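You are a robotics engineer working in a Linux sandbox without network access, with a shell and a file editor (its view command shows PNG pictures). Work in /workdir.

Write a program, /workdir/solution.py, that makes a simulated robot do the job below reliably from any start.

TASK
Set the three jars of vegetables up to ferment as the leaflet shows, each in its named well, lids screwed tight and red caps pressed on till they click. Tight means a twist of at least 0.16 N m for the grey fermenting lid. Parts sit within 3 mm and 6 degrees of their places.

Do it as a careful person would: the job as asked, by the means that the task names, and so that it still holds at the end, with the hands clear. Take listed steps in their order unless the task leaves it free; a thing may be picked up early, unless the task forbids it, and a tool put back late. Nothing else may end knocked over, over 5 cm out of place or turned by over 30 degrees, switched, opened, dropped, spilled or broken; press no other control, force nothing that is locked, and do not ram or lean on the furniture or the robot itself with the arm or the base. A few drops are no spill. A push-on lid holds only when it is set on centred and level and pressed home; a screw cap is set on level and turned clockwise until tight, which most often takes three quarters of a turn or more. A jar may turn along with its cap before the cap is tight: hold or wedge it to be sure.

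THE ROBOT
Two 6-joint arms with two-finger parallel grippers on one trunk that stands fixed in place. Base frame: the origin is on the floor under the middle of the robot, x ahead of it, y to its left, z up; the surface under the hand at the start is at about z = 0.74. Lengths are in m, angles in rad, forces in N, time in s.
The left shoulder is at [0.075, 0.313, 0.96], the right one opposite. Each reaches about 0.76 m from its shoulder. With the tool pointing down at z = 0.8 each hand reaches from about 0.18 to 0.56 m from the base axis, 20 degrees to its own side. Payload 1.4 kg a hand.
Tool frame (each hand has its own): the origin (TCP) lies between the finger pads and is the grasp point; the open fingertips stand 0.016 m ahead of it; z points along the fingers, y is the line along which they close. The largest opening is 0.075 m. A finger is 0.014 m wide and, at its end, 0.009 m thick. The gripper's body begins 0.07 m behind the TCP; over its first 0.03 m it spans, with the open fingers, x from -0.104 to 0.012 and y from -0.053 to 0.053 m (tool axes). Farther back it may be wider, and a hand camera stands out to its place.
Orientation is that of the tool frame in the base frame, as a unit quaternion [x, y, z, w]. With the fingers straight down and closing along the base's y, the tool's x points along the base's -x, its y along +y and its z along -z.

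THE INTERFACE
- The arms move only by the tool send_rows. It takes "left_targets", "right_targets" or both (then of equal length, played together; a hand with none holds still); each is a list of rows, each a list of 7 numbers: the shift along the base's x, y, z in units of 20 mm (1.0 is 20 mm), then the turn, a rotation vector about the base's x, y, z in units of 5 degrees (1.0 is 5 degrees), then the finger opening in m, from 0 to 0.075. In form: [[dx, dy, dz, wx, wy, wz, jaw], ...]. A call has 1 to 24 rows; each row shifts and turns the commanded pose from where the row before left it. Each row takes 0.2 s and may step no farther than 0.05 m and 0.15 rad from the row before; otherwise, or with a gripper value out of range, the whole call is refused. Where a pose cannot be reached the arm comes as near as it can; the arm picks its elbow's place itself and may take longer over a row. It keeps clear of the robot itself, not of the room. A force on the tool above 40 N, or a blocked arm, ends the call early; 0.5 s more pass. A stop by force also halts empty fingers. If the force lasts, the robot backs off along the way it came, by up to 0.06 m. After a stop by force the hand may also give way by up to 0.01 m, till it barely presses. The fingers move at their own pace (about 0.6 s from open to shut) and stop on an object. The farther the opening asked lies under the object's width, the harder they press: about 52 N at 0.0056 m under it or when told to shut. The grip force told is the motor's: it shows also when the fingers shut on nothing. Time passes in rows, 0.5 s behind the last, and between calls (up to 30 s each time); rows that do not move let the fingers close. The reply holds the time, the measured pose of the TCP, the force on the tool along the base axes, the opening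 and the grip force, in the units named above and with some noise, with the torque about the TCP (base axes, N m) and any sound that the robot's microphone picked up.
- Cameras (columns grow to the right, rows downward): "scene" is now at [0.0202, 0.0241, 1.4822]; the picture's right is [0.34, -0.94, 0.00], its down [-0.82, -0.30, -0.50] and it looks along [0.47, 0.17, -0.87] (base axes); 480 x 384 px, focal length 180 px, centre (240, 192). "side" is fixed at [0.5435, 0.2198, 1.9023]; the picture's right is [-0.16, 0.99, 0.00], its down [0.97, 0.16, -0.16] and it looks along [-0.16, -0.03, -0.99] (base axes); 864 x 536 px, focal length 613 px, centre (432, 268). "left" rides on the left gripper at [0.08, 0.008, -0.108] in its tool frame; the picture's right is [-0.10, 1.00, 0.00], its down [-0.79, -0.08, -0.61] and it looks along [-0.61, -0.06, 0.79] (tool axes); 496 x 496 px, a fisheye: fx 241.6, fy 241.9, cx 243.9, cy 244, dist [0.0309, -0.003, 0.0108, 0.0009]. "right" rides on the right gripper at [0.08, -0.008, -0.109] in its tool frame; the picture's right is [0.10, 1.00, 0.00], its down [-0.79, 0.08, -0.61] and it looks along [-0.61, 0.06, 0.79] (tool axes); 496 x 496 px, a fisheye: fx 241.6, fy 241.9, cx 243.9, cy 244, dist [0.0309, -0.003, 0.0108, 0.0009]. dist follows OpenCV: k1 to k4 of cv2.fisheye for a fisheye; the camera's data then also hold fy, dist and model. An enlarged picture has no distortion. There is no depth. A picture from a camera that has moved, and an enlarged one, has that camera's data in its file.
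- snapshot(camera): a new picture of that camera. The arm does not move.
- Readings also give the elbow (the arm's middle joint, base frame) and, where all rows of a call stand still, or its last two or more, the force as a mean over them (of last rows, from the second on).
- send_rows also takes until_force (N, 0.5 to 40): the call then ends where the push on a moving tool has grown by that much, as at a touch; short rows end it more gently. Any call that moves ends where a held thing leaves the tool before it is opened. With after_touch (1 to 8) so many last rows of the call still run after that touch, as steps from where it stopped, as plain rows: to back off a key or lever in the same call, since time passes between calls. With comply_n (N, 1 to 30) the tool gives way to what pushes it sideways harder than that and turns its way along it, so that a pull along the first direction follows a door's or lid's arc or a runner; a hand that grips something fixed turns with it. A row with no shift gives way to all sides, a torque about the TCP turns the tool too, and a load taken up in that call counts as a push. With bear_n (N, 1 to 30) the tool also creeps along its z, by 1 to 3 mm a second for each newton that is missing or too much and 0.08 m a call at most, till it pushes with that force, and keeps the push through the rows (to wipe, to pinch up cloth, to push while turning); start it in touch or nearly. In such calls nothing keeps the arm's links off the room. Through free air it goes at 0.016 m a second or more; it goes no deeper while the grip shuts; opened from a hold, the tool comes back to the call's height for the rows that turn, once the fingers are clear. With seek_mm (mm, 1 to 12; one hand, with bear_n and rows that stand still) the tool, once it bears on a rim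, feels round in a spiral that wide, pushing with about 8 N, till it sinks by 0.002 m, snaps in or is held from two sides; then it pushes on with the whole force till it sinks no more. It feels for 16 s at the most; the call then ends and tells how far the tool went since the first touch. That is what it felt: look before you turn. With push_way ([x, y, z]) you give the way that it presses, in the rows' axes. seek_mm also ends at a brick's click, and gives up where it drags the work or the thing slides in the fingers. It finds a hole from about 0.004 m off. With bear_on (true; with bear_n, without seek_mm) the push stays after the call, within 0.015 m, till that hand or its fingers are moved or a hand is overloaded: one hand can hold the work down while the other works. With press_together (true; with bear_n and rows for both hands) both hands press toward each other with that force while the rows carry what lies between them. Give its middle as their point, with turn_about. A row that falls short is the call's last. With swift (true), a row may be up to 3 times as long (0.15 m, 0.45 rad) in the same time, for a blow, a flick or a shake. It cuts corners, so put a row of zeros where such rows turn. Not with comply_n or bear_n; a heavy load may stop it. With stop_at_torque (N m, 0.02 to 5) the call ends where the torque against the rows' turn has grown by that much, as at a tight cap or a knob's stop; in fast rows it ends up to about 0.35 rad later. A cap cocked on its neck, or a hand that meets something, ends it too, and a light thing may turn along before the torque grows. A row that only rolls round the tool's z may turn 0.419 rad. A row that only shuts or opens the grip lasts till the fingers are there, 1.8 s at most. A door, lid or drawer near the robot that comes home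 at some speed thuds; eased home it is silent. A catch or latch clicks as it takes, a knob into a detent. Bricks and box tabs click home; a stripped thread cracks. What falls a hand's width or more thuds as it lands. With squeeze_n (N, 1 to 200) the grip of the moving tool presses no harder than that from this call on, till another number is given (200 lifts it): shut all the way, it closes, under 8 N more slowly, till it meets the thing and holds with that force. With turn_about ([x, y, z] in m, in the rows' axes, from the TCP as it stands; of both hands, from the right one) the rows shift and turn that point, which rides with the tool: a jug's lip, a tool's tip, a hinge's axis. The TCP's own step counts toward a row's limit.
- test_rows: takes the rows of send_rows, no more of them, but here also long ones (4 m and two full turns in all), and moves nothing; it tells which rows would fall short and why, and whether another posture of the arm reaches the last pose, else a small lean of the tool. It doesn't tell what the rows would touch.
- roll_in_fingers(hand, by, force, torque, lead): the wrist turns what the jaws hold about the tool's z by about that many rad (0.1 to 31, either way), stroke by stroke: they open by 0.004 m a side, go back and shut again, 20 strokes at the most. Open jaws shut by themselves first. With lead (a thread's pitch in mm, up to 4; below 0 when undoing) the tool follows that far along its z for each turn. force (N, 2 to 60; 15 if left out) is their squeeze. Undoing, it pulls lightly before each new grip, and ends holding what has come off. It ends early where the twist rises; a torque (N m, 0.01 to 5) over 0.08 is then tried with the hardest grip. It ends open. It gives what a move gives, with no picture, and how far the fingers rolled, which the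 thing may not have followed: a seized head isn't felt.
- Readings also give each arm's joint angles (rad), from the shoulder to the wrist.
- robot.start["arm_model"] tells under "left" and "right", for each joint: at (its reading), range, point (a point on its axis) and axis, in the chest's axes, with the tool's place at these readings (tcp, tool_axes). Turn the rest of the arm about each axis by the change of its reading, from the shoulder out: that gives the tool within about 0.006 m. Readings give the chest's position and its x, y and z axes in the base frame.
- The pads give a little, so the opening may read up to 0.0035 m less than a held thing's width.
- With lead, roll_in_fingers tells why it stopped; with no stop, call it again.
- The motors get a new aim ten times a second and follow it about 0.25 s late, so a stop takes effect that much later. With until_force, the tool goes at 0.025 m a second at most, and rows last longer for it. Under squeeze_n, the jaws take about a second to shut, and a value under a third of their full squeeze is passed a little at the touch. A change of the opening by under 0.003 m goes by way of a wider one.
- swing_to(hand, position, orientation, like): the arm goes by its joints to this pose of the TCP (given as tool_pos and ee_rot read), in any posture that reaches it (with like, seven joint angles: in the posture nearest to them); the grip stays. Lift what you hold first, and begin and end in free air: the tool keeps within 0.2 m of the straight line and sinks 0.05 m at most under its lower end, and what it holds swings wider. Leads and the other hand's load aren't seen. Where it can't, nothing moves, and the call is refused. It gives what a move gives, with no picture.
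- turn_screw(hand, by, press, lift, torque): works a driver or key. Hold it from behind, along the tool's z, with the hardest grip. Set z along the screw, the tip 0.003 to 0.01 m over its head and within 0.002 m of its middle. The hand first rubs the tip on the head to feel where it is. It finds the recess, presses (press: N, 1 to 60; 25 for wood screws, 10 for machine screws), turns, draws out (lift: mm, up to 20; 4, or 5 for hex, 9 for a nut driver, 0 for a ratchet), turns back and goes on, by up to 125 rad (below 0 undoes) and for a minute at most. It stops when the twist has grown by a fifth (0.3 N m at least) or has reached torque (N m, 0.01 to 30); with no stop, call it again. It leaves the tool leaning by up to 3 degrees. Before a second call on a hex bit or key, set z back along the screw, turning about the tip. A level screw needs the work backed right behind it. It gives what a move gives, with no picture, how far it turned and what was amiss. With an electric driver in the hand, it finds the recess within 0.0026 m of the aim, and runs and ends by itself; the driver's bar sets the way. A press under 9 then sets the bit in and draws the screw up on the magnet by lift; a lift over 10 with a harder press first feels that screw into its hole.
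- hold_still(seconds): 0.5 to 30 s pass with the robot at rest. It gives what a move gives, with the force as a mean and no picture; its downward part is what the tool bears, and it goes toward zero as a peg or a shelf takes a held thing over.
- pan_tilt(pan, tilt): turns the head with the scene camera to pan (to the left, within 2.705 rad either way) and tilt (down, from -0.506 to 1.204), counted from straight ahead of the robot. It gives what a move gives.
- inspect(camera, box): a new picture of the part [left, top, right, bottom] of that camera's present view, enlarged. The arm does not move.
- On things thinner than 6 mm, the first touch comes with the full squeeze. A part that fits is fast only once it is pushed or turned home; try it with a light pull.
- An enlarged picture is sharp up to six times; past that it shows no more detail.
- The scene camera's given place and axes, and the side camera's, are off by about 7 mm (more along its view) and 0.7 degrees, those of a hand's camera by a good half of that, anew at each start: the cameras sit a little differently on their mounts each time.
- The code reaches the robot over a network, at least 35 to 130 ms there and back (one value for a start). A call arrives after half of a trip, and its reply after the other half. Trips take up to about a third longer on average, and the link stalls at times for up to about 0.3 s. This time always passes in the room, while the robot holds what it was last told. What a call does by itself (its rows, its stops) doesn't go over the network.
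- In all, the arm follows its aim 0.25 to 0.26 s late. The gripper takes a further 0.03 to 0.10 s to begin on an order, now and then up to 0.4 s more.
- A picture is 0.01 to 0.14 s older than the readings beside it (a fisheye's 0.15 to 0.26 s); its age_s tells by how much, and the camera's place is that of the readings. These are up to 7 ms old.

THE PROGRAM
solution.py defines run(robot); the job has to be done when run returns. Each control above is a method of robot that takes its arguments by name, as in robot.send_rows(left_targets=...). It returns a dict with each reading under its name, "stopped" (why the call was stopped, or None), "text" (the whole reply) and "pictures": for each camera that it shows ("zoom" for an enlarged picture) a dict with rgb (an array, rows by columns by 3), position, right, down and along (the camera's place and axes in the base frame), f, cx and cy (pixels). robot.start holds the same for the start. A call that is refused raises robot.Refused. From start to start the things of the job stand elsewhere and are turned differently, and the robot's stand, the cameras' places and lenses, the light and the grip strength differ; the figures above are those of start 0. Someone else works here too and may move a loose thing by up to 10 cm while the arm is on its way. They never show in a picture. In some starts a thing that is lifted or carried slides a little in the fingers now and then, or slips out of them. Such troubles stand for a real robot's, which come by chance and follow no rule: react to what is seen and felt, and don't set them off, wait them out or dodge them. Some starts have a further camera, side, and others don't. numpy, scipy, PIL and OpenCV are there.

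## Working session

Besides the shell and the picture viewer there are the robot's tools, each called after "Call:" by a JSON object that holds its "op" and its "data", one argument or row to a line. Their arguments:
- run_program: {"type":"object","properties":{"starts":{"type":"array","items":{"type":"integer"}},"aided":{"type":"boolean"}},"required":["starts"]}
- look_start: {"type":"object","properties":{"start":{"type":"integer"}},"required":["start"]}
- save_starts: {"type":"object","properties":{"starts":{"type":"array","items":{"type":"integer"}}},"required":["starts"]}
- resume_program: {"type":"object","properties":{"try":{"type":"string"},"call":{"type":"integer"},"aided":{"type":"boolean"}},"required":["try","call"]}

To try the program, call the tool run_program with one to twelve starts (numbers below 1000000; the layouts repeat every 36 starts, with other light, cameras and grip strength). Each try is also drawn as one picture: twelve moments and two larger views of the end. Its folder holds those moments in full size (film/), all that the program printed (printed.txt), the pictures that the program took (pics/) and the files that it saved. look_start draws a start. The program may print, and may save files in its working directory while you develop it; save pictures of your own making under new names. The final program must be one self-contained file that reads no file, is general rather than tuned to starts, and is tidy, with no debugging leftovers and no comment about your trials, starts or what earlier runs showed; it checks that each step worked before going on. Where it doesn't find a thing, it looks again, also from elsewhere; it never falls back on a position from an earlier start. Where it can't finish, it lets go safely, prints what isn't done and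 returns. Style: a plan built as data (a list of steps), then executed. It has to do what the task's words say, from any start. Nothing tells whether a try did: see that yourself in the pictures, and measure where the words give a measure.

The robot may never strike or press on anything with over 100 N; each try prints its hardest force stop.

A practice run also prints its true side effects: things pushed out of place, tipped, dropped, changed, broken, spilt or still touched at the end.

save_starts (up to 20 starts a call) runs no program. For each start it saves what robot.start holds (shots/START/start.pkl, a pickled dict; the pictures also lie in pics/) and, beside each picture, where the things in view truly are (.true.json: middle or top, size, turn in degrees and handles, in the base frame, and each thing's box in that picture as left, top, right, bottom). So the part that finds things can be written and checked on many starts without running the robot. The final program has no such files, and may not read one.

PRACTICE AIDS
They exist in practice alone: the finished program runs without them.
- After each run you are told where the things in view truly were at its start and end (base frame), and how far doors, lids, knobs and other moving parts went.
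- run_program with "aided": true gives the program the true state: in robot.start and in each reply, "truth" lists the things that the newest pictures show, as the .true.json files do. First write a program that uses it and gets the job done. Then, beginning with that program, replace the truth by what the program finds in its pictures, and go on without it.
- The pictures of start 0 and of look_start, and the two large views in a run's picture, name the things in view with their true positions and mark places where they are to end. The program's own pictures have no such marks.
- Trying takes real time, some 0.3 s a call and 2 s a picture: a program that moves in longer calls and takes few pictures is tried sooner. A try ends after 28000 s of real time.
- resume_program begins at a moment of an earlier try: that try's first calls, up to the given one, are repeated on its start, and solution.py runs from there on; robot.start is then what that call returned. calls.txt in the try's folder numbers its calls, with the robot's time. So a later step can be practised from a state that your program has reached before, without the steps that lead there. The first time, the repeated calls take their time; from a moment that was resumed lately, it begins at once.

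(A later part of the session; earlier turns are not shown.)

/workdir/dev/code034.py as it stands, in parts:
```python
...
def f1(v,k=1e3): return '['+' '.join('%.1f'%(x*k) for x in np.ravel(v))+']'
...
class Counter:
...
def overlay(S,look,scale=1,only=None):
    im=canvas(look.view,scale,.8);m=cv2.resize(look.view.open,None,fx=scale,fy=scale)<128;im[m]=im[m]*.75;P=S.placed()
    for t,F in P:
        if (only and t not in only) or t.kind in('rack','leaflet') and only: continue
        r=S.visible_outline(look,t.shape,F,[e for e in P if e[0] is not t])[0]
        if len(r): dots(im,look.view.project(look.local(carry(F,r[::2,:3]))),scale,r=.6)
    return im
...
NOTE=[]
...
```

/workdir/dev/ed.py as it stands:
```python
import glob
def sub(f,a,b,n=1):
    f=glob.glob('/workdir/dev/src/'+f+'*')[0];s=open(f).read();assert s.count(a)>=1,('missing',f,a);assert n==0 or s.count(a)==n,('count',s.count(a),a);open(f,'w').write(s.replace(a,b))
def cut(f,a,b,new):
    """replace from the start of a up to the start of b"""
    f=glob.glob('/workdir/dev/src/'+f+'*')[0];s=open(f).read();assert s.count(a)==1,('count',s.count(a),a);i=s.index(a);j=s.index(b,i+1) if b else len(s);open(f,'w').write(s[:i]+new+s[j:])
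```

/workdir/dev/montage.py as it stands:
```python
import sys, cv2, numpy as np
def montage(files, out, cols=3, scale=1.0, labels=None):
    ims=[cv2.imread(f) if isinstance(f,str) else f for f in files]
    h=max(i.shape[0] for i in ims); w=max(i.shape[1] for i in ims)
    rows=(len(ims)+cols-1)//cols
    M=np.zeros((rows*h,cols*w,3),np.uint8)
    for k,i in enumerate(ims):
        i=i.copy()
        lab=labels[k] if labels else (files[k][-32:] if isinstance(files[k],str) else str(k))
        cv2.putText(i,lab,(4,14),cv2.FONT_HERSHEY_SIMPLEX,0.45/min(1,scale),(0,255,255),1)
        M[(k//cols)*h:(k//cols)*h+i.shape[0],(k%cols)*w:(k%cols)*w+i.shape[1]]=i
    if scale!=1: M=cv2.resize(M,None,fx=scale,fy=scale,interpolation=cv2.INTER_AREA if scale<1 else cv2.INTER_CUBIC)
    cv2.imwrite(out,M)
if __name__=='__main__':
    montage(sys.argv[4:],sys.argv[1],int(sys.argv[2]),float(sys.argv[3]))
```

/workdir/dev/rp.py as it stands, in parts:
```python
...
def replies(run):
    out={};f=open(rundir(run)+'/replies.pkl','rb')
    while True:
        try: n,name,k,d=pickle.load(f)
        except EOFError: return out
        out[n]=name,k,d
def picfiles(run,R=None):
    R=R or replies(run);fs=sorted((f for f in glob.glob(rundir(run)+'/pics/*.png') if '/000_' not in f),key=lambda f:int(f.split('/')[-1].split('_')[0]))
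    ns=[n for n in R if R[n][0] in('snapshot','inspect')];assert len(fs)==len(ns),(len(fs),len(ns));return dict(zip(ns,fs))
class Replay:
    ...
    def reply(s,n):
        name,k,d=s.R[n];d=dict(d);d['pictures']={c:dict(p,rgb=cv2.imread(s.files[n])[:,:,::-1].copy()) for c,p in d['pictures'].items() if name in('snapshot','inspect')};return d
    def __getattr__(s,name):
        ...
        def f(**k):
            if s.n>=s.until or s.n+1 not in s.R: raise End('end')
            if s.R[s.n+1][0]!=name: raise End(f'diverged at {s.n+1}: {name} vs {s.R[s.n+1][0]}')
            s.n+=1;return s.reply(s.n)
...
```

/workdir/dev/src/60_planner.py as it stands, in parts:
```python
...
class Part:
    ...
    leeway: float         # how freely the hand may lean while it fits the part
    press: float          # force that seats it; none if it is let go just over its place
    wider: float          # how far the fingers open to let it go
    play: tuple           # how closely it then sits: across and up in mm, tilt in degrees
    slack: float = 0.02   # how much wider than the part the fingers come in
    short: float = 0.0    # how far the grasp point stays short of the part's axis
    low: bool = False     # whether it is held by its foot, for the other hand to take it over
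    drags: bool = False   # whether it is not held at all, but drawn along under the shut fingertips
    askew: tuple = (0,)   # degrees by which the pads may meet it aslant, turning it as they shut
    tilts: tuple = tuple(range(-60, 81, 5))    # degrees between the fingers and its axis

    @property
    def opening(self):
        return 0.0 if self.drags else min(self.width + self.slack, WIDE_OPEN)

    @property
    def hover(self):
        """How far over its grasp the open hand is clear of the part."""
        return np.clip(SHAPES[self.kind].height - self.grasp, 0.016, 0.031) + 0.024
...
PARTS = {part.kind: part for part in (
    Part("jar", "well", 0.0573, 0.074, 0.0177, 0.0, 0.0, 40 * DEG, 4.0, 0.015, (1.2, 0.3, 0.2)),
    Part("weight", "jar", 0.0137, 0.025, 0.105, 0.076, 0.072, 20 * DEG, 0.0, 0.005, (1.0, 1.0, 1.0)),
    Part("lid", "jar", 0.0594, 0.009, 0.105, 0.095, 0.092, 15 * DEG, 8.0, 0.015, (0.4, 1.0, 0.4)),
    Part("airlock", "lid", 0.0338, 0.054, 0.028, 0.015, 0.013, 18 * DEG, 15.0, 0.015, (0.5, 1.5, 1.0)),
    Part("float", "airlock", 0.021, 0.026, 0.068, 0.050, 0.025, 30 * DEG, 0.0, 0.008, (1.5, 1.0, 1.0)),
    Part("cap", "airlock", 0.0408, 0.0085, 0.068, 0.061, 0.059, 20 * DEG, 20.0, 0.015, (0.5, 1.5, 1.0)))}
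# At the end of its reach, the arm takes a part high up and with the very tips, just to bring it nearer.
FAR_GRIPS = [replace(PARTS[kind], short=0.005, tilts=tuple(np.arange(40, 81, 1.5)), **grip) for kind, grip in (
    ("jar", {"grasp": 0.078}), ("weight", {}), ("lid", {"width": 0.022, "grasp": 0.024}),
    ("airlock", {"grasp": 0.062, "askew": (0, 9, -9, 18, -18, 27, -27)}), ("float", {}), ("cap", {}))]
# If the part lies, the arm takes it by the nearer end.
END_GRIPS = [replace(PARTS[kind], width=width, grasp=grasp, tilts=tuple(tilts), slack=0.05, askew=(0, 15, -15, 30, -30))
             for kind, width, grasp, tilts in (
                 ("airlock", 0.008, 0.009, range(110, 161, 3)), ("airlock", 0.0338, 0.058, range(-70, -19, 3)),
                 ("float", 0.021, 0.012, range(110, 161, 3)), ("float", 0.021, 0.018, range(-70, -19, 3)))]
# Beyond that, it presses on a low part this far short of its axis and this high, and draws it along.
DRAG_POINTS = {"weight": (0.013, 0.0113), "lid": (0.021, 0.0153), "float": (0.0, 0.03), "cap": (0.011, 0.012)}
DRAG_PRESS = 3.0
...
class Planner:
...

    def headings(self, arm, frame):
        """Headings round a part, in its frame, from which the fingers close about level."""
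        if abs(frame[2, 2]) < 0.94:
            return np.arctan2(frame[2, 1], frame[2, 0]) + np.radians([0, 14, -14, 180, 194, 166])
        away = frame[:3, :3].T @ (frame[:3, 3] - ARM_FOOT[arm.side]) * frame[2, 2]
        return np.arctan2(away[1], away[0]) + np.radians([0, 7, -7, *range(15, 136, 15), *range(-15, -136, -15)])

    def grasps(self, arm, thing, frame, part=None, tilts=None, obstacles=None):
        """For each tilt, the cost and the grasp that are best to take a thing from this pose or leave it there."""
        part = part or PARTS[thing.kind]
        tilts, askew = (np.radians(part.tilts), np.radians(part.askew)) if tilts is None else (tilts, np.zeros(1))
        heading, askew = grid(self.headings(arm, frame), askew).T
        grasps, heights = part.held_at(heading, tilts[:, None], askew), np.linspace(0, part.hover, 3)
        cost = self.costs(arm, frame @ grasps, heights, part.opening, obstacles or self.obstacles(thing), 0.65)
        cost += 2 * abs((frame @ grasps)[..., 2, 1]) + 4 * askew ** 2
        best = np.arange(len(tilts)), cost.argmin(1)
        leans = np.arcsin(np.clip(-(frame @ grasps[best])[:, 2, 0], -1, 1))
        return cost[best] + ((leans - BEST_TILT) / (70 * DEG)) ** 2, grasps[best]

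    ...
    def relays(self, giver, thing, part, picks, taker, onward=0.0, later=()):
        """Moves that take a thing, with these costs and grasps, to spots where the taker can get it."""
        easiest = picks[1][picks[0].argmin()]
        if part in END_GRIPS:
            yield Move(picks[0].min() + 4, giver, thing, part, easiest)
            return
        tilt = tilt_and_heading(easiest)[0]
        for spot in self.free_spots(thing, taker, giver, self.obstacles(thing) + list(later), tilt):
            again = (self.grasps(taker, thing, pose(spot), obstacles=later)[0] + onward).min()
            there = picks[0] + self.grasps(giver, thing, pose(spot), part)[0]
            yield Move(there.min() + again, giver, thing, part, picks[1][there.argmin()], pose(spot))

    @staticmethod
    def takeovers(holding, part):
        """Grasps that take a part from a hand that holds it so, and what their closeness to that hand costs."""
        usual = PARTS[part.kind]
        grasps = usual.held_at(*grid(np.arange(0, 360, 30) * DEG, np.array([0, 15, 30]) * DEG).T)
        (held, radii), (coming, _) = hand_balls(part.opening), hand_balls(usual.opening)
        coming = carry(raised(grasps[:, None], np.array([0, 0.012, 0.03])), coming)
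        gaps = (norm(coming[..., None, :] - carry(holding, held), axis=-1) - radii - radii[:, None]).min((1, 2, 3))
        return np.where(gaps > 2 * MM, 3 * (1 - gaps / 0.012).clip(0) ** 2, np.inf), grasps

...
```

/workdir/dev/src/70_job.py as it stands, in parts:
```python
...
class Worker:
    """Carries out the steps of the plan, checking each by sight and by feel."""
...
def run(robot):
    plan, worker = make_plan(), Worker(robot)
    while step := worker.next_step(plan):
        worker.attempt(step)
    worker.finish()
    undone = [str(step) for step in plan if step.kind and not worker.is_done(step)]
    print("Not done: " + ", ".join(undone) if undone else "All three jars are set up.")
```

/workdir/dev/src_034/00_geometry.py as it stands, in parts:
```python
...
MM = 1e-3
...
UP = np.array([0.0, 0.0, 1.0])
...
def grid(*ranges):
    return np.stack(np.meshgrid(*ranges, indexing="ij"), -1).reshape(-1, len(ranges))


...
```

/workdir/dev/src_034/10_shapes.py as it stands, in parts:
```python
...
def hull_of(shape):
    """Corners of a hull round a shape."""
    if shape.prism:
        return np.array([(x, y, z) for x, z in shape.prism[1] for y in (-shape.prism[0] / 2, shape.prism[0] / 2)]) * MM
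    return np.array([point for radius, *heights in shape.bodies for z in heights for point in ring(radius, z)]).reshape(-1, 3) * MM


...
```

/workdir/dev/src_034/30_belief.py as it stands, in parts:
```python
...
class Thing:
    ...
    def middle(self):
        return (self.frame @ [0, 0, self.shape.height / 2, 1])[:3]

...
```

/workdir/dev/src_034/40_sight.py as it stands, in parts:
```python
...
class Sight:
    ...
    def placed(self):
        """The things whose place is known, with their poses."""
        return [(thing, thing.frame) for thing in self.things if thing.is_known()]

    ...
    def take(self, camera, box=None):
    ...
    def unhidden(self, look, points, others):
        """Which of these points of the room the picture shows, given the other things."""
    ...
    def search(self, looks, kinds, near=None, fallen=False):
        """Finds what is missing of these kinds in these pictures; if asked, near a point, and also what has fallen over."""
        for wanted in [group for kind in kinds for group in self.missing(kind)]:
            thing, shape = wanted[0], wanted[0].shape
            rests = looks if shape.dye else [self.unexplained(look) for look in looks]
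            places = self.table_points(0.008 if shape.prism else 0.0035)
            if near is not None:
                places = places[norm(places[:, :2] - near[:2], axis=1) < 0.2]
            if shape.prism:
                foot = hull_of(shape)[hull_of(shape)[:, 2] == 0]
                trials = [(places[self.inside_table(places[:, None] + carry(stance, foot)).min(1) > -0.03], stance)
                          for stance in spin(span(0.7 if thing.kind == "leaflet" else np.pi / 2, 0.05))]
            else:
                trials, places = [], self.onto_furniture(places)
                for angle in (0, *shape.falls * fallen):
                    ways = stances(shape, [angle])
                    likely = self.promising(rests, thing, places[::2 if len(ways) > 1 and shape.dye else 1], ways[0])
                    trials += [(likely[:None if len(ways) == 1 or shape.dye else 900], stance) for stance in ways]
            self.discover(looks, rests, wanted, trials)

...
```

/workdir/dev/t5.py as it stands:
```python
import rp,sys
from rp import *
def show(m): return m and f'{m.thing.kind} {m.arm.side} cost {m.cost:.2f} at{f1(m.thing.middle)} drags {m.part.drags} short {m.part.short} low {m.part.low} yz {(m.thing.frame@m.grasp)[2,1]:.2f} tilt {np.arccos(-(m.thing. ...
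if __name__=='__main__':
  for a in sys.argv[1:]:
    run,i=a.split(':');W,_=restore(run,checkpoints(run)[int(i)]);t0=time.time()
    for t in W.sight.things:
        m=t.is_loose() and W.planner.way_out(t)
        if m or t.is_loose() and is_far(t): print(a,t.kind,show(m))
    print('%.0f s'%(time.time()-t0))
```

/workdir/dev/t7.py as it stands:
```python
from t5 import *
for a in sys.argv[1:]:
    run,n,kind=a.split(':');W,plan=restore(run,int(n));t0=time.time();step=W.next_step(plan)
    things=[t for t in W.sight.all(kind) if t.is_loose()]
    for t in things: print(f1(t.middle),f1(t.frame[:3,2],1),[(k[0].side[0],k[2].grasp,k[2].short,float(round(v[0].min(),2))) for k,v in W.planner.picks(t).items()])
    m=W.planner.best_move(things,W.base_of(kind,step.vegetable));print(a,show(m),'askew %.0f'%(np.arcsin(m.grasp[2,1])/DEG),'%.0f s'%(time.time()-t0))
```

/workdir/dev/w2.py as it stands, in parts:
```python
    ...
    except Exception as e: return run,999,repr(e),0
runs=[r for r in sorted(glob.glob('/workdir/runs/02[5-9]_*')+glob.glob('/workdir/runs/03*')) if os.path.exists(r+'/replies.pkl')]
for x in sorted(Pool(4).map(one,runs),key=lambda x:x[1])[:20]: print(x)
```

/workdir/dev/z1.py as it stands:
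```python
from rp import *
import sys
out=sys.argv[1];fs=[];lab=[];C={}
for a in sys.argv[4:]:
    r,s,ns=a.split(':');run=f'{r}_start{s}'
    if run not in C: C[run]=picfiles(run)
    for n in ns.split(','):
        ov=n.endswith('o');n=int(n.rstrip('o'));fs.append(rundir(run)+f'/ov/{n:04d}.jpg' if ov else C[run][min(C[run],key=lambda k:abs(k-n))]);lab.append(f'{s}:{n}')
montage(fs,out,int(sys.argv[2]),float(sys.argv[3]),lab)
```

```bash
cd /workdir/dev && cat > w7.py <<'EOF'
import rp
from rp import *
from multiprocessing import Pool
def one(run):
    try:
        rp.LOG=open(os.devnull,'w')
        R=Replay(run);n=next(n for n in R.R if R.R[n][0]=='snapshot')
        if R.R[n][2]['pictures'].keys()!={'scene'} or R.R[n+1][0]!='inspect': return None
        R.n=n-1;W=Worker(Counter(R,n-1));S=W.sight;S.take('scene');whole=S.take('scene',[0,0,1,1]);t0=time.process_time();o=[]
        for k in S.FURNITURE:
            S.search([whole],[k]);t=S.one(k);o.append((f1(t.middle[:2]),round(NOTE[-1].share,2)) if t.known else None)
        return int(run.split('start')[1])%36,run.split('/')[-1],o,round(time.process_time()-t0,1)
    except Exception as e: return -1,run,repr(e),0
runs=[r for r in sorted(glob.glob('/workdir/runs/02[1-9]_*')+glob.glob('/workdir/runs/03*')+glob.glob('/workdir/runs/04*')) if os.path.exists(r+'/replies.pkl')]
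seen={}
for r in runs: seen[r.split('start')[1]]=r
for x in sorted((x for x in Pool(2).map(one,list(seen.values())) if x),key=lambda x:x[:2]): print(*x)
EOF
time python w7.py > o1.txt; cat o1.txt
```

```text
-1 /workdir/runs/021_start3 AssertionError((0, 189)) 0
-1 /workdir/runs/021_start7 AssertionError((0, 195)) 0
-1 /workdir/runs/023_start4 AssertionError((0, 187)) 0
-1 /workdir/runs/023_start6 AssertionError((0, 195)) 0
0 026_start36 [('[591.4 250.7]', 0.94), ('[338.3 226.5]', 0.93), ('[532.9 -99.2]', 0.94)] 2.1
1 029_start1 [('[601.3 251.9]', 0.94), ('[370.3 258.3]', 0.97), ('[523.8 -56.8]', 0.96)] 2.1
2 029_start2 [('[536.9 198.6]', 0.83), ('[319.4 186.7]', 0.93), ('[481.6 -107.9]', 0.92)] 2.0
3 026_start39 [('[564.1 151.5]', 0.98), ('[327.4 129.7]', 0.9), ('[492.8 -188.3]', 0.94)] 1.9
4 030_start112 [('[579.0 166.6]', 0.88), ('[357.0 164.3]', 0.93), ('[514.8 -142.6]', 1.0)] 2.6
5 029_start5 [('[547.1 220.0]', 0.98), ('[357.4 196.0]', 0.95), ('[471.2 -113.8]', 1.0)] 2.1
5 030_start149 [('[541.3 216.0]', 0.98), ('[353.1 191.3]', 0.97), ('[468.2 -118.0]', 0.78)] 2.5
6 030_start186 [('[650.1 221.4]', 1.0), ('[443.8 200.6]', 0.99), ('[584.2 -88.7]', 1.0)] 2.7
6 030_start222 [('[631.8 215.4]', 0.83), ('[431.2 192.7]', 0.91), ('[572.8 -94.9]', 0.94)] 2.9
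7 030_start43 [('[654.6 117.6]', 0.81), ('[420.7 110.8]', 0.91), ('[582.7 -202.0]', 0.97)] 2.6
7 030_start79 [('[650.3 113.5]', 1.0), ('[422.0 110.7]', 0.95), ('[588.0 -198.1]', 0.92)] 2.9
8 029_start8 [('[536.3 170.2]', 1.0), ('[306.7 150.9]', 0.99), ('[473.9 -150.0]', 1.0)] 2.9
9 033_start45 [('[678.0 115.3]', 0.76), ('[470.2 106.8]', 0.87), ('[616.9 -197.3]', 0.87)] 2.6
9 033_start9 [('[716.2 101.4]', 0.92), ('[492.3 113.6]', 0.94), ('[641.8 -202.1]', 1.0)] 2.4
10 030_start10 [('[546.6 92.2]', 1.0), ('[310.9 66.1]', 0.97), ('[476.3 -235.9]', 0.96)] 2.0
10 030_start46 [('[547.6 85.3]', 0.96), ('[312.3 60.7]', 0.99), ('[474.3 -242.9]', 0.96)] 2.8
11 026_start11 [('[605.8 223.6]', 0.82), ('[395.1 227.4]', 0.89), ('[536.8 -87.2]', 1.0)] 2.4
12 032_start12 [('[647.2 93.0]', 0.98), ('[401.0 176.5]', 0.97), ('[584.2 -151.3]', 0.81)] 1.9
12 033_start48 [('[635.6 103.0]', 0.88), ('[391.9 187.1]', 0.94), ('[575.1 -141.6]', 1.0)] 2.1
13 026_start13 [('[637.7 204.7]', 0.86), ('[408.4 209.7]', 0.95), ('[574.8 -105.8]', 0.96)] 3.0
14 026_start14 [('[608.4 168.7]', 0.9), ('[386.9 154.2]', 0.97), ('[541.1 -140.5]', 0.74)] 2.7
15 032_start15 [('[659.5 261.4]', 1.0), ('[427.4 252.5]', 0.96), ('[587.0 -46.7]', 1.0)] 2.1
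15 033_start51 [('[677.0 266.1]', 0.83), ('[438.3 261.4]', 0.84), ('[596.3 -43.5]', 0.91)] 2.1
16 028_start16 [('[652.8 215.4]', 0.87), ('[438.1 223.5]', 0.95), ('[582.5 -102.5]', 0.72)] 2.2
17 026_start17 [('[671.0 266.7]', 0.88), ('[406.1 315.6]', 0.93), ('[597.2 -31.6]', 0.89)] 2.3
18 031_start18 [('[587.4 207.6]', 0.98), ('[384.5 198.4]', 0.99), ('[523.5 -103.7]', 1.0)] 2.8
19 032_start19 [('[591.3 247.9]', 1.0), ('[347.9 250.4]', 0.97), ('[533.5 -103.0]', 1.0)] 2.2
19 033_start55 [('[591.0 250.9]', 0.83), ('[345.0 258.4]', 0.99), ('[526.6 -97.8]', 0.96)] 2.1
20 032_start20 [('[589.5 255.3]', 0.79), ('[370.0 244.7]', 0.5), ('[516.8 -62.1]', 0.9)] 2.2
21 032_start21 [('[657.6 239.2]', 0.89), ('[448.8 261.7]', 0.9), ('[594.4 -49.8]', 0.96)] 2.0
22 033_start22 [('[641.0 118.0]', 1.0), ('[374.5 165.4]', 0.97), ('[591.2 -207.7]', 1.0)] 2.5
22 033_start58 [('[631.2 136.0]', 1.0), ('[365.4 182.5]', 0.96), ('[630.4 186.0]', 0.45)] 2.6
23 031_start23 [('[619.4 241.6]', 1.0), ('[342.8 268.6]', 0.97), ('[545.8 -62.3]', 0.92)] 2.7
24 031_start24 [('[684.7 122.1]', 0.82), ('[429.9 91.4]', 0.88), ('[599.5 -187.0]', 0.95)] 2.0
25 032_start25 [('[599.9 305.6]', 0.83), ('[346.0 310.0]', 0.86), ('[535.7 7.8]', 1.0)] 2.0
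25 033_start61 [('[589.4 295.6]', 0.9), ('[337.4 302.5]', 0.92), ('[521.0 -1.4]', 0.88)] 2.7
26 034_start26 [('[643.9 17.6]', 1.0), ('[420.1 66.0]', 0.95), ('[577.2 -244.8]', 1.0)] 2.9
27 034_start27 [('[575.9 102.6]', 1.0), ('[370.5 113.6]', 0.98), ('[529.7 -195.4]', 1.0)] 2.8
28 034_start28 [('[614.5 243.8]', 0.73), ('[413.5 215.1]', 0.89), ('[572.5 -90.8]', 0.92)] 2.4
29 034_start29 [('[565.9 176.2]', 0.83), ('[295.6 199.4]', 0.94), ('[480.2 -182.9]', 0.96)] 2.5
30 034_start30 [('[600.7 189.5]', 0.91), ('[358.9 179.0]', 0.97), ('[537.3 -128.1]', 0.94)] 3.1
31 034_start31 [('[603.8 81.7]', 1.0), ('[372.7 106.7]', 0.91), ('[530.8 -203.0]', 0.91)] 2.1
32 034_start32 [('[601.0 62.7]', 1.0), ('[347.8 16.0]', 0.94), ('[531.4 -246.1]', 0.91)] 2.0
33 034_start33 [('[602.2 97.1]', 0.8), ('[374.3 97.6]', 0.9), ('[533.4 -196.7]', 1.0)] 2.2
34 034_start34 [('[610.5 215.5]', 0.92), ('[404.6 218.4]', 0.95), ('[564.2 -87.3]', 1.0)] 2.2
35 034_start35 [('[690.1 208.2]', 0.88), ('[498.3 268.8]', 0.87), ('[605.7 -100.6]', 1.0)] 2.7
real	1m7.237s
user	2m5.377s
sys	0m1.849s
```

```bash
cd /workdir/dev && cat > /tmp/e.py <<'EOF'
from ed import *
sub('40','''                foot = hull_of(shape)[hull_of(shape)[:, 2] == 0]
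''','''                foot = hull_of(shape)[hull_of(shape)[:, 2] == 0]
                places = places[self.unhidden(looks[0], places + shape.dye[0][2] * MM * UP, self.placed())]
''')
EOF
PYTHONPATH=. python /tmp/e.py; python w7.py > o2.txt; diff <(cut -d']' -f1-5 o1.txt | sed 's/ [0-9.]*$//') <(cut -d']' -f1-5 o2.txt| sed 's/ [0-9.]*$//'); python z1.py m.png 2 1.5 032:20:6o 032:20:6
```

```text
5c5
< 0 026_start36 [('[591.4 250.7]', 0.94), ('[338.3 226.5]', 0.93), ('[532.9 -99.2]', 0.94)]
---
> 0 026_start36 [('[591.4 250.7]', 0.94), ('[338.3 226.5]', 0.93), ('[532.9 -99.0]', 0.96)]
7c7
< 2 029_start2 [('[536.9 198.6]', 0.83), ('[319.4 186.7]', 0.93), ('[481.6 -107.9]', 0.92)]
---
> 2 029_start2 [('[536.9 198.6]', 0.83), ('[319.4 186.7]', 0.93), ('[481.5 -107.6]', 0.89)]
12,13c12,13
< 6 030_start186 [('[650.1 221.4]', 1.0), ('[443.8 200.6]', 0.99), ('[584.2 -88.7]', 1.0)]
< 6 030_start222 [('[631.8 215.4]', 0.83), ('[431.2 192.7]', 0.91), ('[572.8 -94.9]', 0.94)]
---
> 6 030_start186 [('[650.1 221.4]', 1.0), ('[443.8 200.6]', 0.99), ('[584.2 -88.6]', 1.0)]
> 6 030_start222 [('[631.8 215.4]', 0.83), ('[431.2 192.7]', 0.91), ('[572.8 -94.8]', 0.97)]
16c16
< 8 029_start8 [('[536.3 170.2]', 1.0), ('[306.7 150.9]', 0.99), ('[473.9 -150.0]', 1.0)]
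---
> 8 029_start8 [('[536.3 170.2]', 1.0), ('[306.7 150.9]', 0.99), ('[473.9 -150.1]', 1.0)]
20,21c20,21
< 10 030_start46 [('[547.6 85.3]', 0.96), ('[312.3 60.7]', 0.99), ('[474.3 -242.9]', 0.96)]
< 11 026_start11 [('[605.8 223.6]', 0.82), ('[395.1 227.4]', 0.89), ('[536.8 -87.2]', 1.0)]
---
> 10 030_start46 [('[547.6 85.3]', 0.96), ('[312.3 60.7]', 0.99), ('[474.3 -240.4]', 0.96)]
> 11 026_start11 [('[605.8 223.6]', 0.82), ('[395.1 227.4]', 0.89), ('[536.9 -87.1]', 1.0)]
24,25c24,25
< 13 026_start13 [('[637.7 204.7]', 0.86), ('[408.4 209.7]', 0.95), ('[574.8 -105.8]', 0.96)]
< 14 026_start14 [('[608.4 168.7]', 0.9), ('[386.9 154.2]', 0.97), ('[541.1 -140.5]', 0.74)]
---
> 13 026_start13 [('[637.7 204.7]', 0.86), ('[408.4 209.7]', 0.95), ('[574.7 -105.8]', 0.96)]
> 14 026_start14 [('[608.4 168.7]', 0.9), ('[386.9 154.2]', 0.97), ('[541.0 -140.1]', 0.81)]
28,29c28,29
< 16 028_start16 [('[652.8 215.4]', 0.87), ('[438.1 223.5]', 0.95), ('[582.5 -102.5]', 0.72)]
< 17 026_start17 [('[671.0 266.7]', 0.88), ('[406.1 315.6]', 0.93), ('[597.2 -31.6]', 0.89)]
---
> 16 028_start16 [('[652.8 215.4]', 0.87), ('[438.1 223.5]', 0.95), ('[582.7 -94.4]', 0.74)]
> 17 026_start17 [('[671.0 266.7]', 0.88), ('[406.1 315.6]', 0.93), ('[597.2 -30.9]', 0.88)]
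31c31
< 19 032_start19 [('[591.3 247.9]', 1.0), ('[347.9 250.4]', 0.97), ('[533.5 -103.0]', 1.0)]
---
> 19 032_start19 [('[591.3 247.9]', 1.0), ('[347.9 250.4]', 0.97), ('[533.4 -102.5]', 1.0)]
35,37c35,37
< 22 033_start22 [('[641.0 118.0]', 1.0), ('[374.5 165.4]', 0.97), ('[591.2 -207.7]', 1.0)]
< 22 033_start58 [('[631.2 136.0]', 1.0), ('[365.4 182.5]', 0.96), ('[630.4 186.0]', 0.45)]
< 23 031_start23 [('[619.4 241.6]', 1.0), ('[342.8 268.6]', 0.97), ('[545.8 -62.3]', 0.92)]
---
> 22 033_start22 [('[641.0 118.0]', 1.0), ('[374.5 165.4]', 0.97), ('[591.1 -207.6]', 1.0)]
> 22 033_start58 [('[631.2 136.0]', 1.0), ('[365.4 182.5]', 0.96), ('[582.3 -188.6]', 0.96)]
> 23 031_start23 [('[619.4 241.6]', 1.0), ('[342.8 268.6]', 0.97), ('[545.9 -62.4]', 0.92)]
43,44c43,44
< 28 034_start28 [('[614.5 243.8]', 0.73), ('[413.5 215.1]', 0.89), ('[572.5 -90.8]', 0.92)]
< 29 034_start29 [('[565.9 176.2]', 0.83), ('[295.6 199.4]', 0.94), ('[480.2 -182.9]', 0.96)]
---
> 28 034_start28 [('[614.5 243.8]', 0.73), ('[413.5 215.1]', 0.89), ('[572.4 -90.3]', 0.85)]
> 29 034_start29 [('[565.9 176.2]', 0.83), ('[295.6 199.4]', 0.94), ('[480.1 -182.7]', 0.96)][ WARN:0@0.270] global loadsave.cpp:275 findDecoder imread_('/workdir/runs/032_start20/ov/0006.jpg'): can't open/read file: check file path/integrity
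Traceback (most recent call last):
  File "/workdir/dev/z1.py", line 9, in <module>
    montage(fs,out,int(sys.argv[2]),float(sys.argv[3]),lab)
    ~~~~~~~^^^^^^^^^^^^^^^^^^^^^^^^^^^^^^^^^^^^^^^^^^^^^^^^
  File "/workdir/dev/montage.py", line 4, in montage
    h=max(i.shape[0] for i in ims); w=max(i.shape[1] for i in ims)
  File "/workdir/dev/montage.py", line 4, in <genexpr>
    h=max(i.shape[0] for i in ims); w=max(i.shape[1] for i in ims)
          ^^^^^^^
AttributeError: 'NoneType' object has no attribute 'shape'
```

View /workdir/dev/m.png

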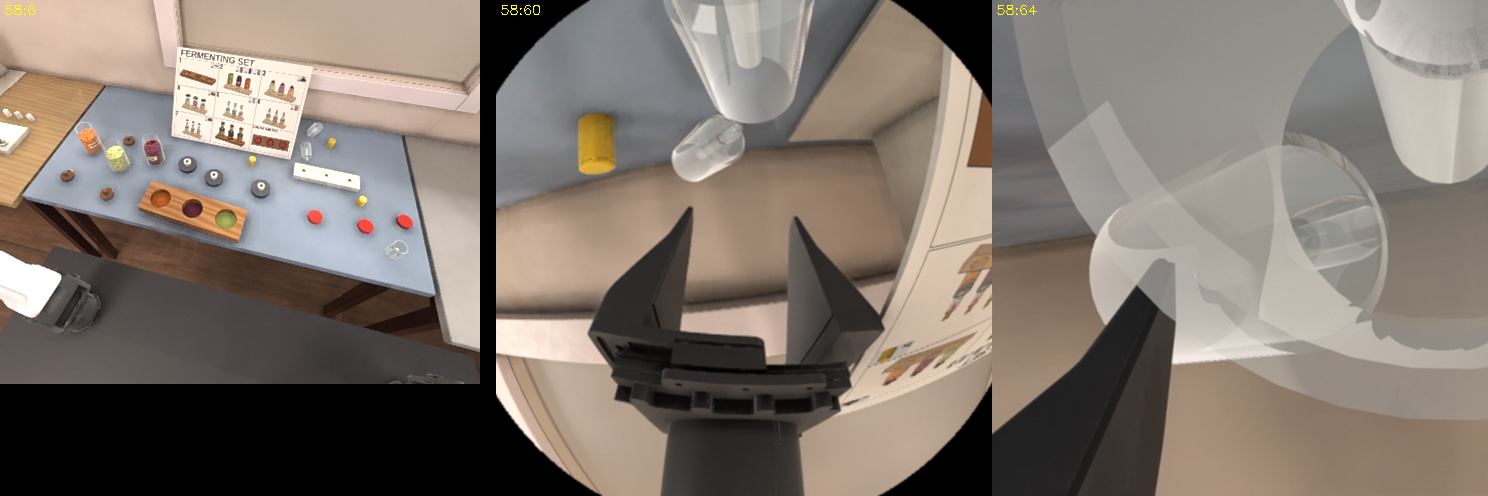

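```bash
cd /workdir/dev && cat > w8.py <<'EOF'
from rp import *
run=sys.argv[1];R=Replay(run);n=next(n for n in R.R if R.R[n][0]=='snapshot')
R.n=n-1;W=Worker(Counter(R,n-1));S=W.sight;S.take('scene');whole=S.take('scene',[0,0,1,1])
S.search([whole],S.FURNITURE);print([(round(f.share,2),round(float(f.likeness),2)) for f in NOTE])
cv2.imwrite('m.png',overlay(S,whole,2.5))
EOF
python w8.py 032_start20; head -20 ../runs/032_start20/log.txt | cut -c1-200
```

```text
  FOUND leaflet [589.5 255.3 872.5] lean 0 [0.0 0.0 1.0] share 0.79 None
  FOUND stand [370.0 244.7 754.0] lean 0 [-0.0 0.0 1.0] share 0.50 None
  FOUND rack [516.8 -62.1 748.5] lean 0 [0.0 -0.0 1.0] share 0.90 None
[(0.79, 0.67), (0.5, 0.64), (0.9, 0.84)]
STEP look round  try 0 call 0 cpu 0 wall 0
  drv 1 l n16 at[100.2 620.0 1019.3] miss[0.2 -0.0 -0.7] F[0.5 -3.2 -2.2] Tz -0.04 w 74.8  
  drv 3 r n27 at[100.6 -621.0 1021.1] miss[0.6 -1.0 1.1] F[0.0 -1.5 0.7] Tz -0.05 w 74.7  
  look 7  
  FOUND leaflet [589.5 255.3 872.5] lean 0 [0.0 0.0 1.0] share 0.79 None
  FOUND stand [370.0 244.7 754.0] lean 0 [-0.0 0.0 1.0] share 0.50 None
  FOUND rack [516.8 -62.1 748.5] lean 0 [0.0 -0.0 1.0] share 0.90 None
  look 14 sta:0.73 rac:0.93[-4.5 -4.0 1.5] 
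  look 14 lea:1.00[-2.8 -7.3 0.4] sta:0.89 wel:0.99 wel:0.99 wel:0.99 
  look 14 sta:0.90 wel:0.94 
  look 14 lea:1.00[-3.6 -1.5 -0.4] rac:0.94 
  look 14 lea:0.85[3.1 1.6 -3.0] sta:0.99 rac:1.00 wel:0.99 wel:0.99 
  look 14 lea:0.89 
  FOUND jar [437.4 699.5 792.4] lean 0 [-0.0 0.0 1.0] share 0.86 [-10.6 -20.5 0.4]
  FOUND jar [424.1 580.7 792.4] lean 0 [0.0 0.0 1.0] share 0.76 [-9.9 -18.3 0.4]
  FOUND jar [354.7 480.2 792.6] lean 0 [0.0 0.0 1.0] share 0.68 [-10.3 -16.8 0.6]
  FOUND cap [416.0 -94.7 746.0] lean 0 [0.0 0.0 1.0] share 1.00 None
  FOUND cap [440.8 14.7 746.0] lean 0 [0.0 0.0 1.0] share 1.00 None
  FOUND cap [501.4 236.4 746.0] lean 0 [0.0 0.0 1.0] share 1.00 [-11.6 -20.6 -0.0]
  FOUND float [260.1 -152.4 755.0] lean 0 [0.0 0.0 1.0] share 1.00 [-13.9 -22.4 0.0]
```

View /workdir/dev/m.png

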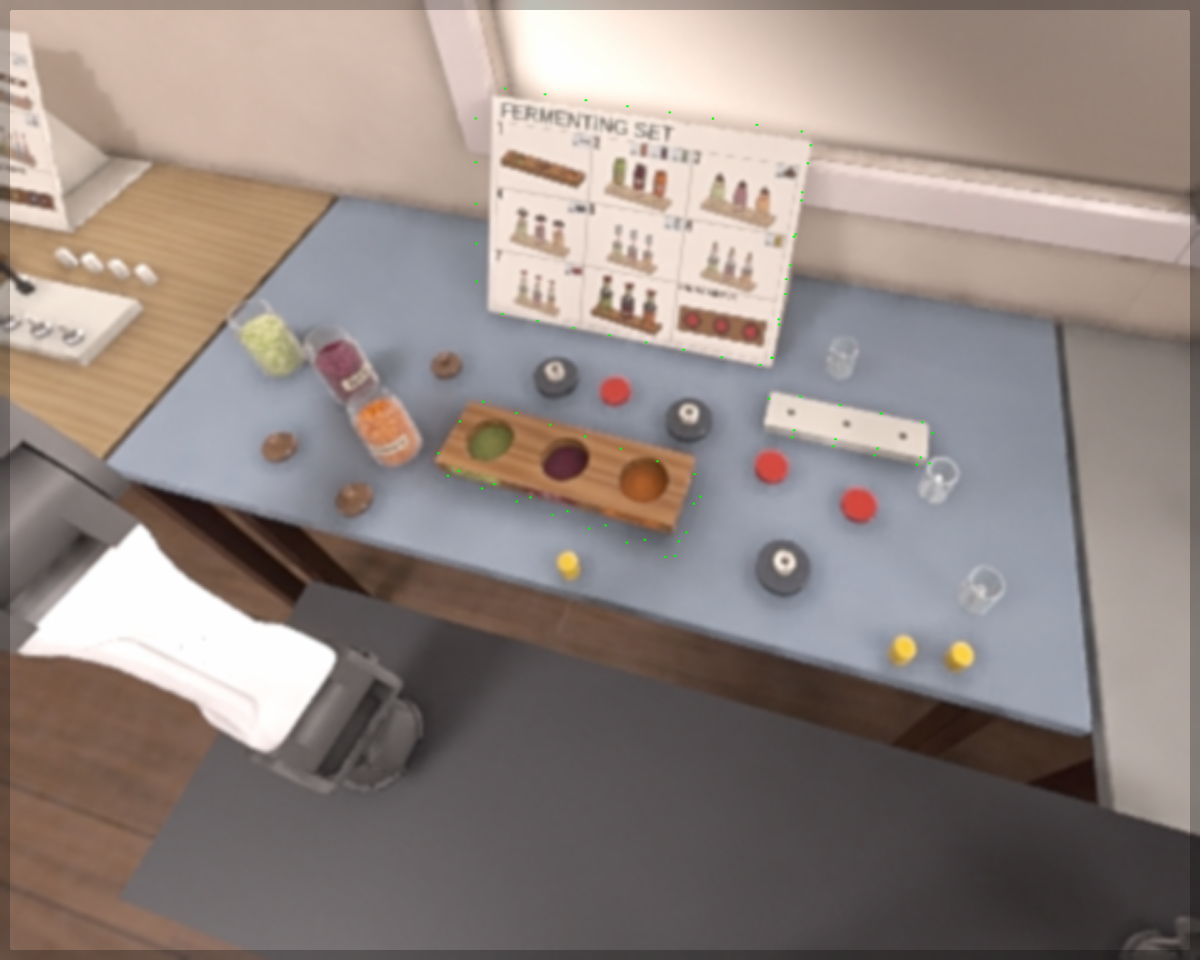

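```bash
cd /workdir/dev && cat > /tmp/e.py <<'EOF'
from ed import *
sub('60','''    askew: tuple = (0,)   # degrees by which the pads may meet it aslant, turning it as they shut
''','''    askew: tuple = (0,)   # degrees by which the pads may meet it aslant, turning it as they shut
    rolls: tuple = (0, 14, -14)                # degrees that the hand may come round a part that lies
''')
cut('60','# At the end of its reach, the arm takes','# Beyond that, it presses','''# At the end of its reach, the arm takes a part high up and with the very tips, just to bring it nearer.
FAR_GRIPS = [replace(PARTS[kind], **{"short": 0.005, "tilts": tuple(np.arange(40, 81, 1.5)), **grip}) for kind, grip in (
    ("jar", {"grasp": 0.078}), ("weight", {}), ("lid", {"width": 0.022, "grasp": 0.024}), ("float", {}), ("cap", {}),
    ("airlock", {"grasp": 0.062}), ("airlock", {"grasp": 0.048, "short": 0.0, "askew": (36, -36, 45, -45)}))]
# If the part lies, the arm takes it by the nearer end.
FOOT_FIRST, TOP_FIRST = tuple(range(110, 161, 3)), tuple(range(-70, -19, 3))
END_GRIPS = [replace(PARTS[kind], **{"slack": 0.05, "askew": (0, 15, -15, 30, -30), **grip}) for kind, grip in (
    ("airlock", {"tilts": FOOT_FIRST, "grasp": 0.009, "width": 0.008, "slack": 0.022, "rolls": tuple(range(-48, 49, 12))}),
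    ("airlock", {"tilts": TOP_FIRST, "grasp": 0.058}),
    ("float", {"tilts": FOOT_FIRST, "grasp": 0.012}), ("float", {"tilts": TOP_FIRST, "grasp": 0.018}))]
''')
sub('60','''    def headings(self, arm, frame):''','''    @staticmethod
    def headings(arm, frame, rolls=(0,)):''')
sub('60','''np.radians([0, 14, -14, 180, 194, 166])''','''np.radians(grid([0, 180], rolls).sum(1))''')
sub('60','''grid(self.headings(arm, frame), askew).T''','''grid(self.headings(arm, frame, part.rolls), askew).T''')
sub('60','''        if part in END_GRIPS:
''','''        if any(part.askew):
''')
EOF
PYTHONPATH=. python /tmp/e.py; python t7.py 033_start22:486:airlock 033_start22:424:airlock 033_start9:13:airlock; python t5.py 033_start9:1 033_start45:1 033_start22:1
```

```text
[744.0 -147.2 757.2] [0.8 -0.5 0.0] [('l', 0.054, 0.0, inf), ('l', 0.009, 0.0, inf), ('l', 0.058, 0.0, inf), ('r', 0.054, 0.0, inf), ('r', 0.009, 0.0, 2.31), ('r', 0.058, 0.0, inf)]
033_start22:486:airlock airlock right cost 6.31 at[744.0 -147.2 757.2] drags False short 0.0 low False yz 0.59 tilt 50 to False j [0.2 1.3 0.8 0.1 -0.1 1.0] askew 0 0 s
[744.2 -146.7 757.2] [0.8 -0.5 0.0] [('l', 0.054, 0.0, inf), ('l', 0.009, 0.0, inf), ('l', 0.058, 0.0, inf), ('r', 0.054, 0.0, inf), ('r', 0.009, 0.0, 3.61), ('r', 0.058, 0.0, inf)]
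[659.5 -139.3 757.3] [1.0 0.1 0.0] [('l', 0.054, 0.0, inf), ('l', 0.009, 0.0, inf), ('l', 0.058, 0.0, inf), ('r', 0.054, 0.0, inf), ('r', 0.009, 0.0, 0.82), ('r', 0.058, 0.0, inf)]
033_start22:424:airlock airlock right cost 3.20 at[659.5 -139.3 757.3] drags False short 0.0 low True yz -0.00 tilt 43 to False j [0.3 1.1 1.1 0.2 -0.1 0.1] askew 0 1 s
[806.0 -186.7 774.0] [0.0 0.0 1.0] [('l', 0.054, 0.0, inf), ('l', 0.062, 0.005, inf), ('l', 0.048, 0.0, inf), ('r', 0.054, 0.0, inf), ('r', 0.062, 0.005, inf), ('r', 0.048, 0.0, 5.81)]
[585.3 -402.9 774.0] [0.0 -0.0 1.0] [('l', 0.054, 0.0, inf), ('l', 0.062, 0.005, inf), ('l', 0.048, 0.0, inf), ('r', 0.054, 0.0, 0.01)]
[615.6 144.0 774.0] [0.0 0.0 1.0] [('l', 0.054, 0.0, 0.06), ('r', 0.054, 0.0, 1.23)]
033_start9:1 jar jar left cost 2.29 at[759.2 384.4 792.6] drags False short 0.005 low False yz -0.00 tilt 60 to [465.0 470.0 740.0] j [0.1 1.2 0.9 0.0 0.3 -0.2]
033_start9:1 cap cap right cost 1.77 at[741.7 -189.6 745.9] drags False short 0.005 low False yz 0.00 tilt 52 to [405.0 -100.0 740.0] j [0.2 1.3 0.8 0.1 0.0 0.0]
033_start9:1 float float left cost 0.21 at[585.6 92.2 755.0] drags False short 0.0 low False yz -0.00 tilt 30 to [465.0 440.0 740.0] j [-0.4 1.0 1.2 0.4 0.1 -0.1]
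033_start9:1 airlock airlock right cost 9.81 at[806.0 -186.7 774.0] drags False short 0.0 low False yz -0.71 tilt 75 to False j [0.1 1.5 0.7 -0.4 0.3 -0.9]
6 s
033_start45:1 jar jar left cost 1.78 at[739.8 386.5 792.5] drags False short 0.0 low False yz -0.00 tilt 55 to [496.7 476.2 740.0] j [0.1 1.2 0.9 0.1 0.3 -0.2]
033_start45:1 cap None
033_start45:1 airlock airlock right cost 2.76 at[787.8 -184.8 774.0] drags False short 0.005 low False yz 0.00 tilt 66 to [376.7 161.2 740.0] j [0.2 1.4 0.7 -0.1 0.0 0.0]
5 s
033_start22:1 float None
033_start22:1 airlock airlock right cost 6.72 at[766.9 -159.3 757.2] drags False short 0.0 low False yz 0.74 tilt 58 to False j [0.2 1.4 0.9 -0.1 -0.0 1.1]
3 sTraceback (most recent call last):
  File "/workdir/dev/t7.py", line 6, in <module>
    m=W.planner.best_move(things,W.base_of(kind,step.vegetable));print(a,show(m),'askew %.0f'%(np.arcsin(m.grasp[2,1])/DEG),'%.0f s'%(time.time()-t0))
                                 ~~~~~~~~~^^^^^^^^^^^^^^^^^^^^^
  File "/workdir/dev/src/70_job.py", line 475, in base_of
    return self.sight.one("well", vegetable) if onto == "well" else self.sitting(onto, vegetable)
                                                                    ~~~~~~~~~~~~^^^^^^^^^^^^^^^^^
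  File "/workdir/dev/src/70_job.py", line 479, in sitting
    base = self.base_of(kind, vegetable)
  File "/workdir/dev/src/70_job.py", line 475, in base_of
    return self.sight.one("well", vegetable) if onto == "well" else self.sitting(onto, vegetable)
                                                                    ~~~~~~~~~~~~^^^^^^^^^^^^^^^^^
  File "/workdir/dev/src/70_job.py", line 479, in sitting
    base = self.base_of(kind, vegetable)
  File "/workdir/dev/src/70_job.py", line 475, in base_of
    return self.sight.one("well", vegetable) if onto == "well" else self.sitting(onto, vegetable)
           ~~~~~~~~~~~~~~^^^^^^^^^^^^^^^^^^^
  File "/workdir/dev/src/40_sight.py", line 61, in one
    return next(thing for thing in self.all(kind) if colour in (None, thing.colour))
StopIteration
```

```bash
cd /workdir/runs && grep -H -A14 -E "PICK airlock.*short 0.005" 03*/log.txt | grep -E "PICK|grip|TROUBLE" | cut -c1-200; cat ../dev/topple.py; cat ../dev/build.py
```

```text
033_start45/log.txt:PICK airlock right at[787.5 -185.7 774.0] cost 2.70 tilt 66 short 0.005 place ('[376.7 161.2 740.0]', '[0.0 0.0 1.0]')
033_start45/log.txt-TROUBLE Hindered('the right arm does not reach') at ['make_room:2205', 'relocate:2109', 'pick:2080', 'reach_for:2072', 'settle:1374', 'glide:1355', 'line_to:1350']
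033_start45/log.txt:PICK airlock right at[786.9 -186.8 773.9] cost 4.75 tilt 72 short 0.005 place ('[376.7 161.2 740.0]', '[0.0 0.0 1.0]')
033_start45/log.txt-  grip 83 (0.0,) -> 0.0 f 40.7 moved[-0.1 1.7 0.3]
033_start45/log.txt-TROUBLE Hindered('the fingers shut to 0.0000 m on the airlock') at ['make_room:2205', 'relocate:2109', 'pick:2081', 'take_up:2118']
033_start9/log.txt:PICK airlock right at[801.4 -187.5 774.0] cost 4.39 tilt 72 short 0.005 place ('[480.0 305.0 740.0]', '[0.0 0.0 1.0]')
033_start9/log.txt-  grip 72 (0.0,) -> 0.0 f 40.7 moved[1.8 0.8 4.9]
033_start9/log.txt-TROUBLE Hindered('the fingers shut to 0.0000 m on the airlock') at ['make_room:2205', 'relocate:2109', 'pick:2081', 'take_up:2118']
ANG={'jar':(80,95),'weight':(100,135),'lid':(115,150),'airlock':(70,100),'float':(80,140),'cap':(115,150)}
def topple(self,step,kind):
    S,P=self.sight,self.planner
    if step.tries>2 or any(t.strayed and not t.home for t in S.all(kind)): return
    rng=np.random.default_rng(int(abs(self.robot.start['left_tool_pos'][0])*1e5)+len(kind))
    ms=[];part=PARTS[kind];tl=np.arange(-75,86,10)*DEG
    for t in S.all(kind):
        if t.is_loose() and t.colour in(kind,VEG):
            for arm in self.arms.values():
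                c,g=P.grasps(arm,t,t.frame,tilts=tl)
                if not np.isfinite(c.min()): continue
                for spot in P.free_spots(t,S.arms['left'],arm,P.obstacles(t))[:2]:
                    for ang in np.linspace(*ANG[kind],3):
                        for st in stances(t.shape,[ang],8):
                            pl=pose(spot+(.012 if kind=='jar' else .03)*UP)@st;c2,g2=P.grasps(arm,t,pl,tilts=tl);b=(c+c2).argmin()
                            ms.append((Move((c+c2)[b]+rng.uniform(0,1.5)-ang/40,arm,t,part,g[b],pl),g2[b]))
    m,g2=min(ms,key=lambda m:m[0].cost)
    if not np.isfinite(m.cost): log('CANNOT TOPPLE',kind);return
    self.pick(m);arm,t=m.arm,m.thing
    arm.rise(.04);self.go_over(arm,lambda:m.place@g2)
    arm.held=None;arm.grip(WIDE_OPEN);S.lose(t);step.done=True;arm.rise(.06)
    log('TOPPLED',kind,f1(t.last_seen),'lean %.0f'%(lean(m.place)/DEG))
    raise Trouble('toppled')
for _k in PARTS: setattr(Worker,'topple_'+_k,lambda s,st,k=_k:topple(s,st,k))
@wrap(Planner,'best_move')
def _(old,s,things,base):
    if things[0].parent is not base and any(t.strayed for t in s.sight.all(things[0].kind)):
        things=[t for t in things if t.strayed]
        if not things: raise Trouble('fallen one not seen')
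    return old(s,things,base)
VEG='beet'
def PLAN_FILTER(p):
    return [Step('look_round')]+[s for k in PARTS for s in (Step('topple_'+k),Step('fit',k,VEG))]
Worker.MOST_TRIES=5
_next=Worker.next_step
import glob,sys
s=''.join(open(f).read().rstrip('\n')+'\n\n\n' for f in sorted(glob.glob('/workdir/dev/src/*.py'))).rstrip('\n')+'\n'
if len(sys.argv)>1 and sys.argv[1]!='final':
    s+=open('/workdir/dev/harness.py').read()+''.join(open(f).read() for f in sys.argv[2:])
open('/workdir/solution.py','w').write(s);compile(s,'solution.py','exec');print(len(s.split('\n')),'lines')
```

```bash
cd /workdir/dev && cat > room.py <<'EOF'
def PLAN_FILTER(p): return p[:2]
Worker.MOST_TRIES=4
EOF
python build.py dev room.py && cp ../solution.py code035.py
```

```text
2650 lines
```

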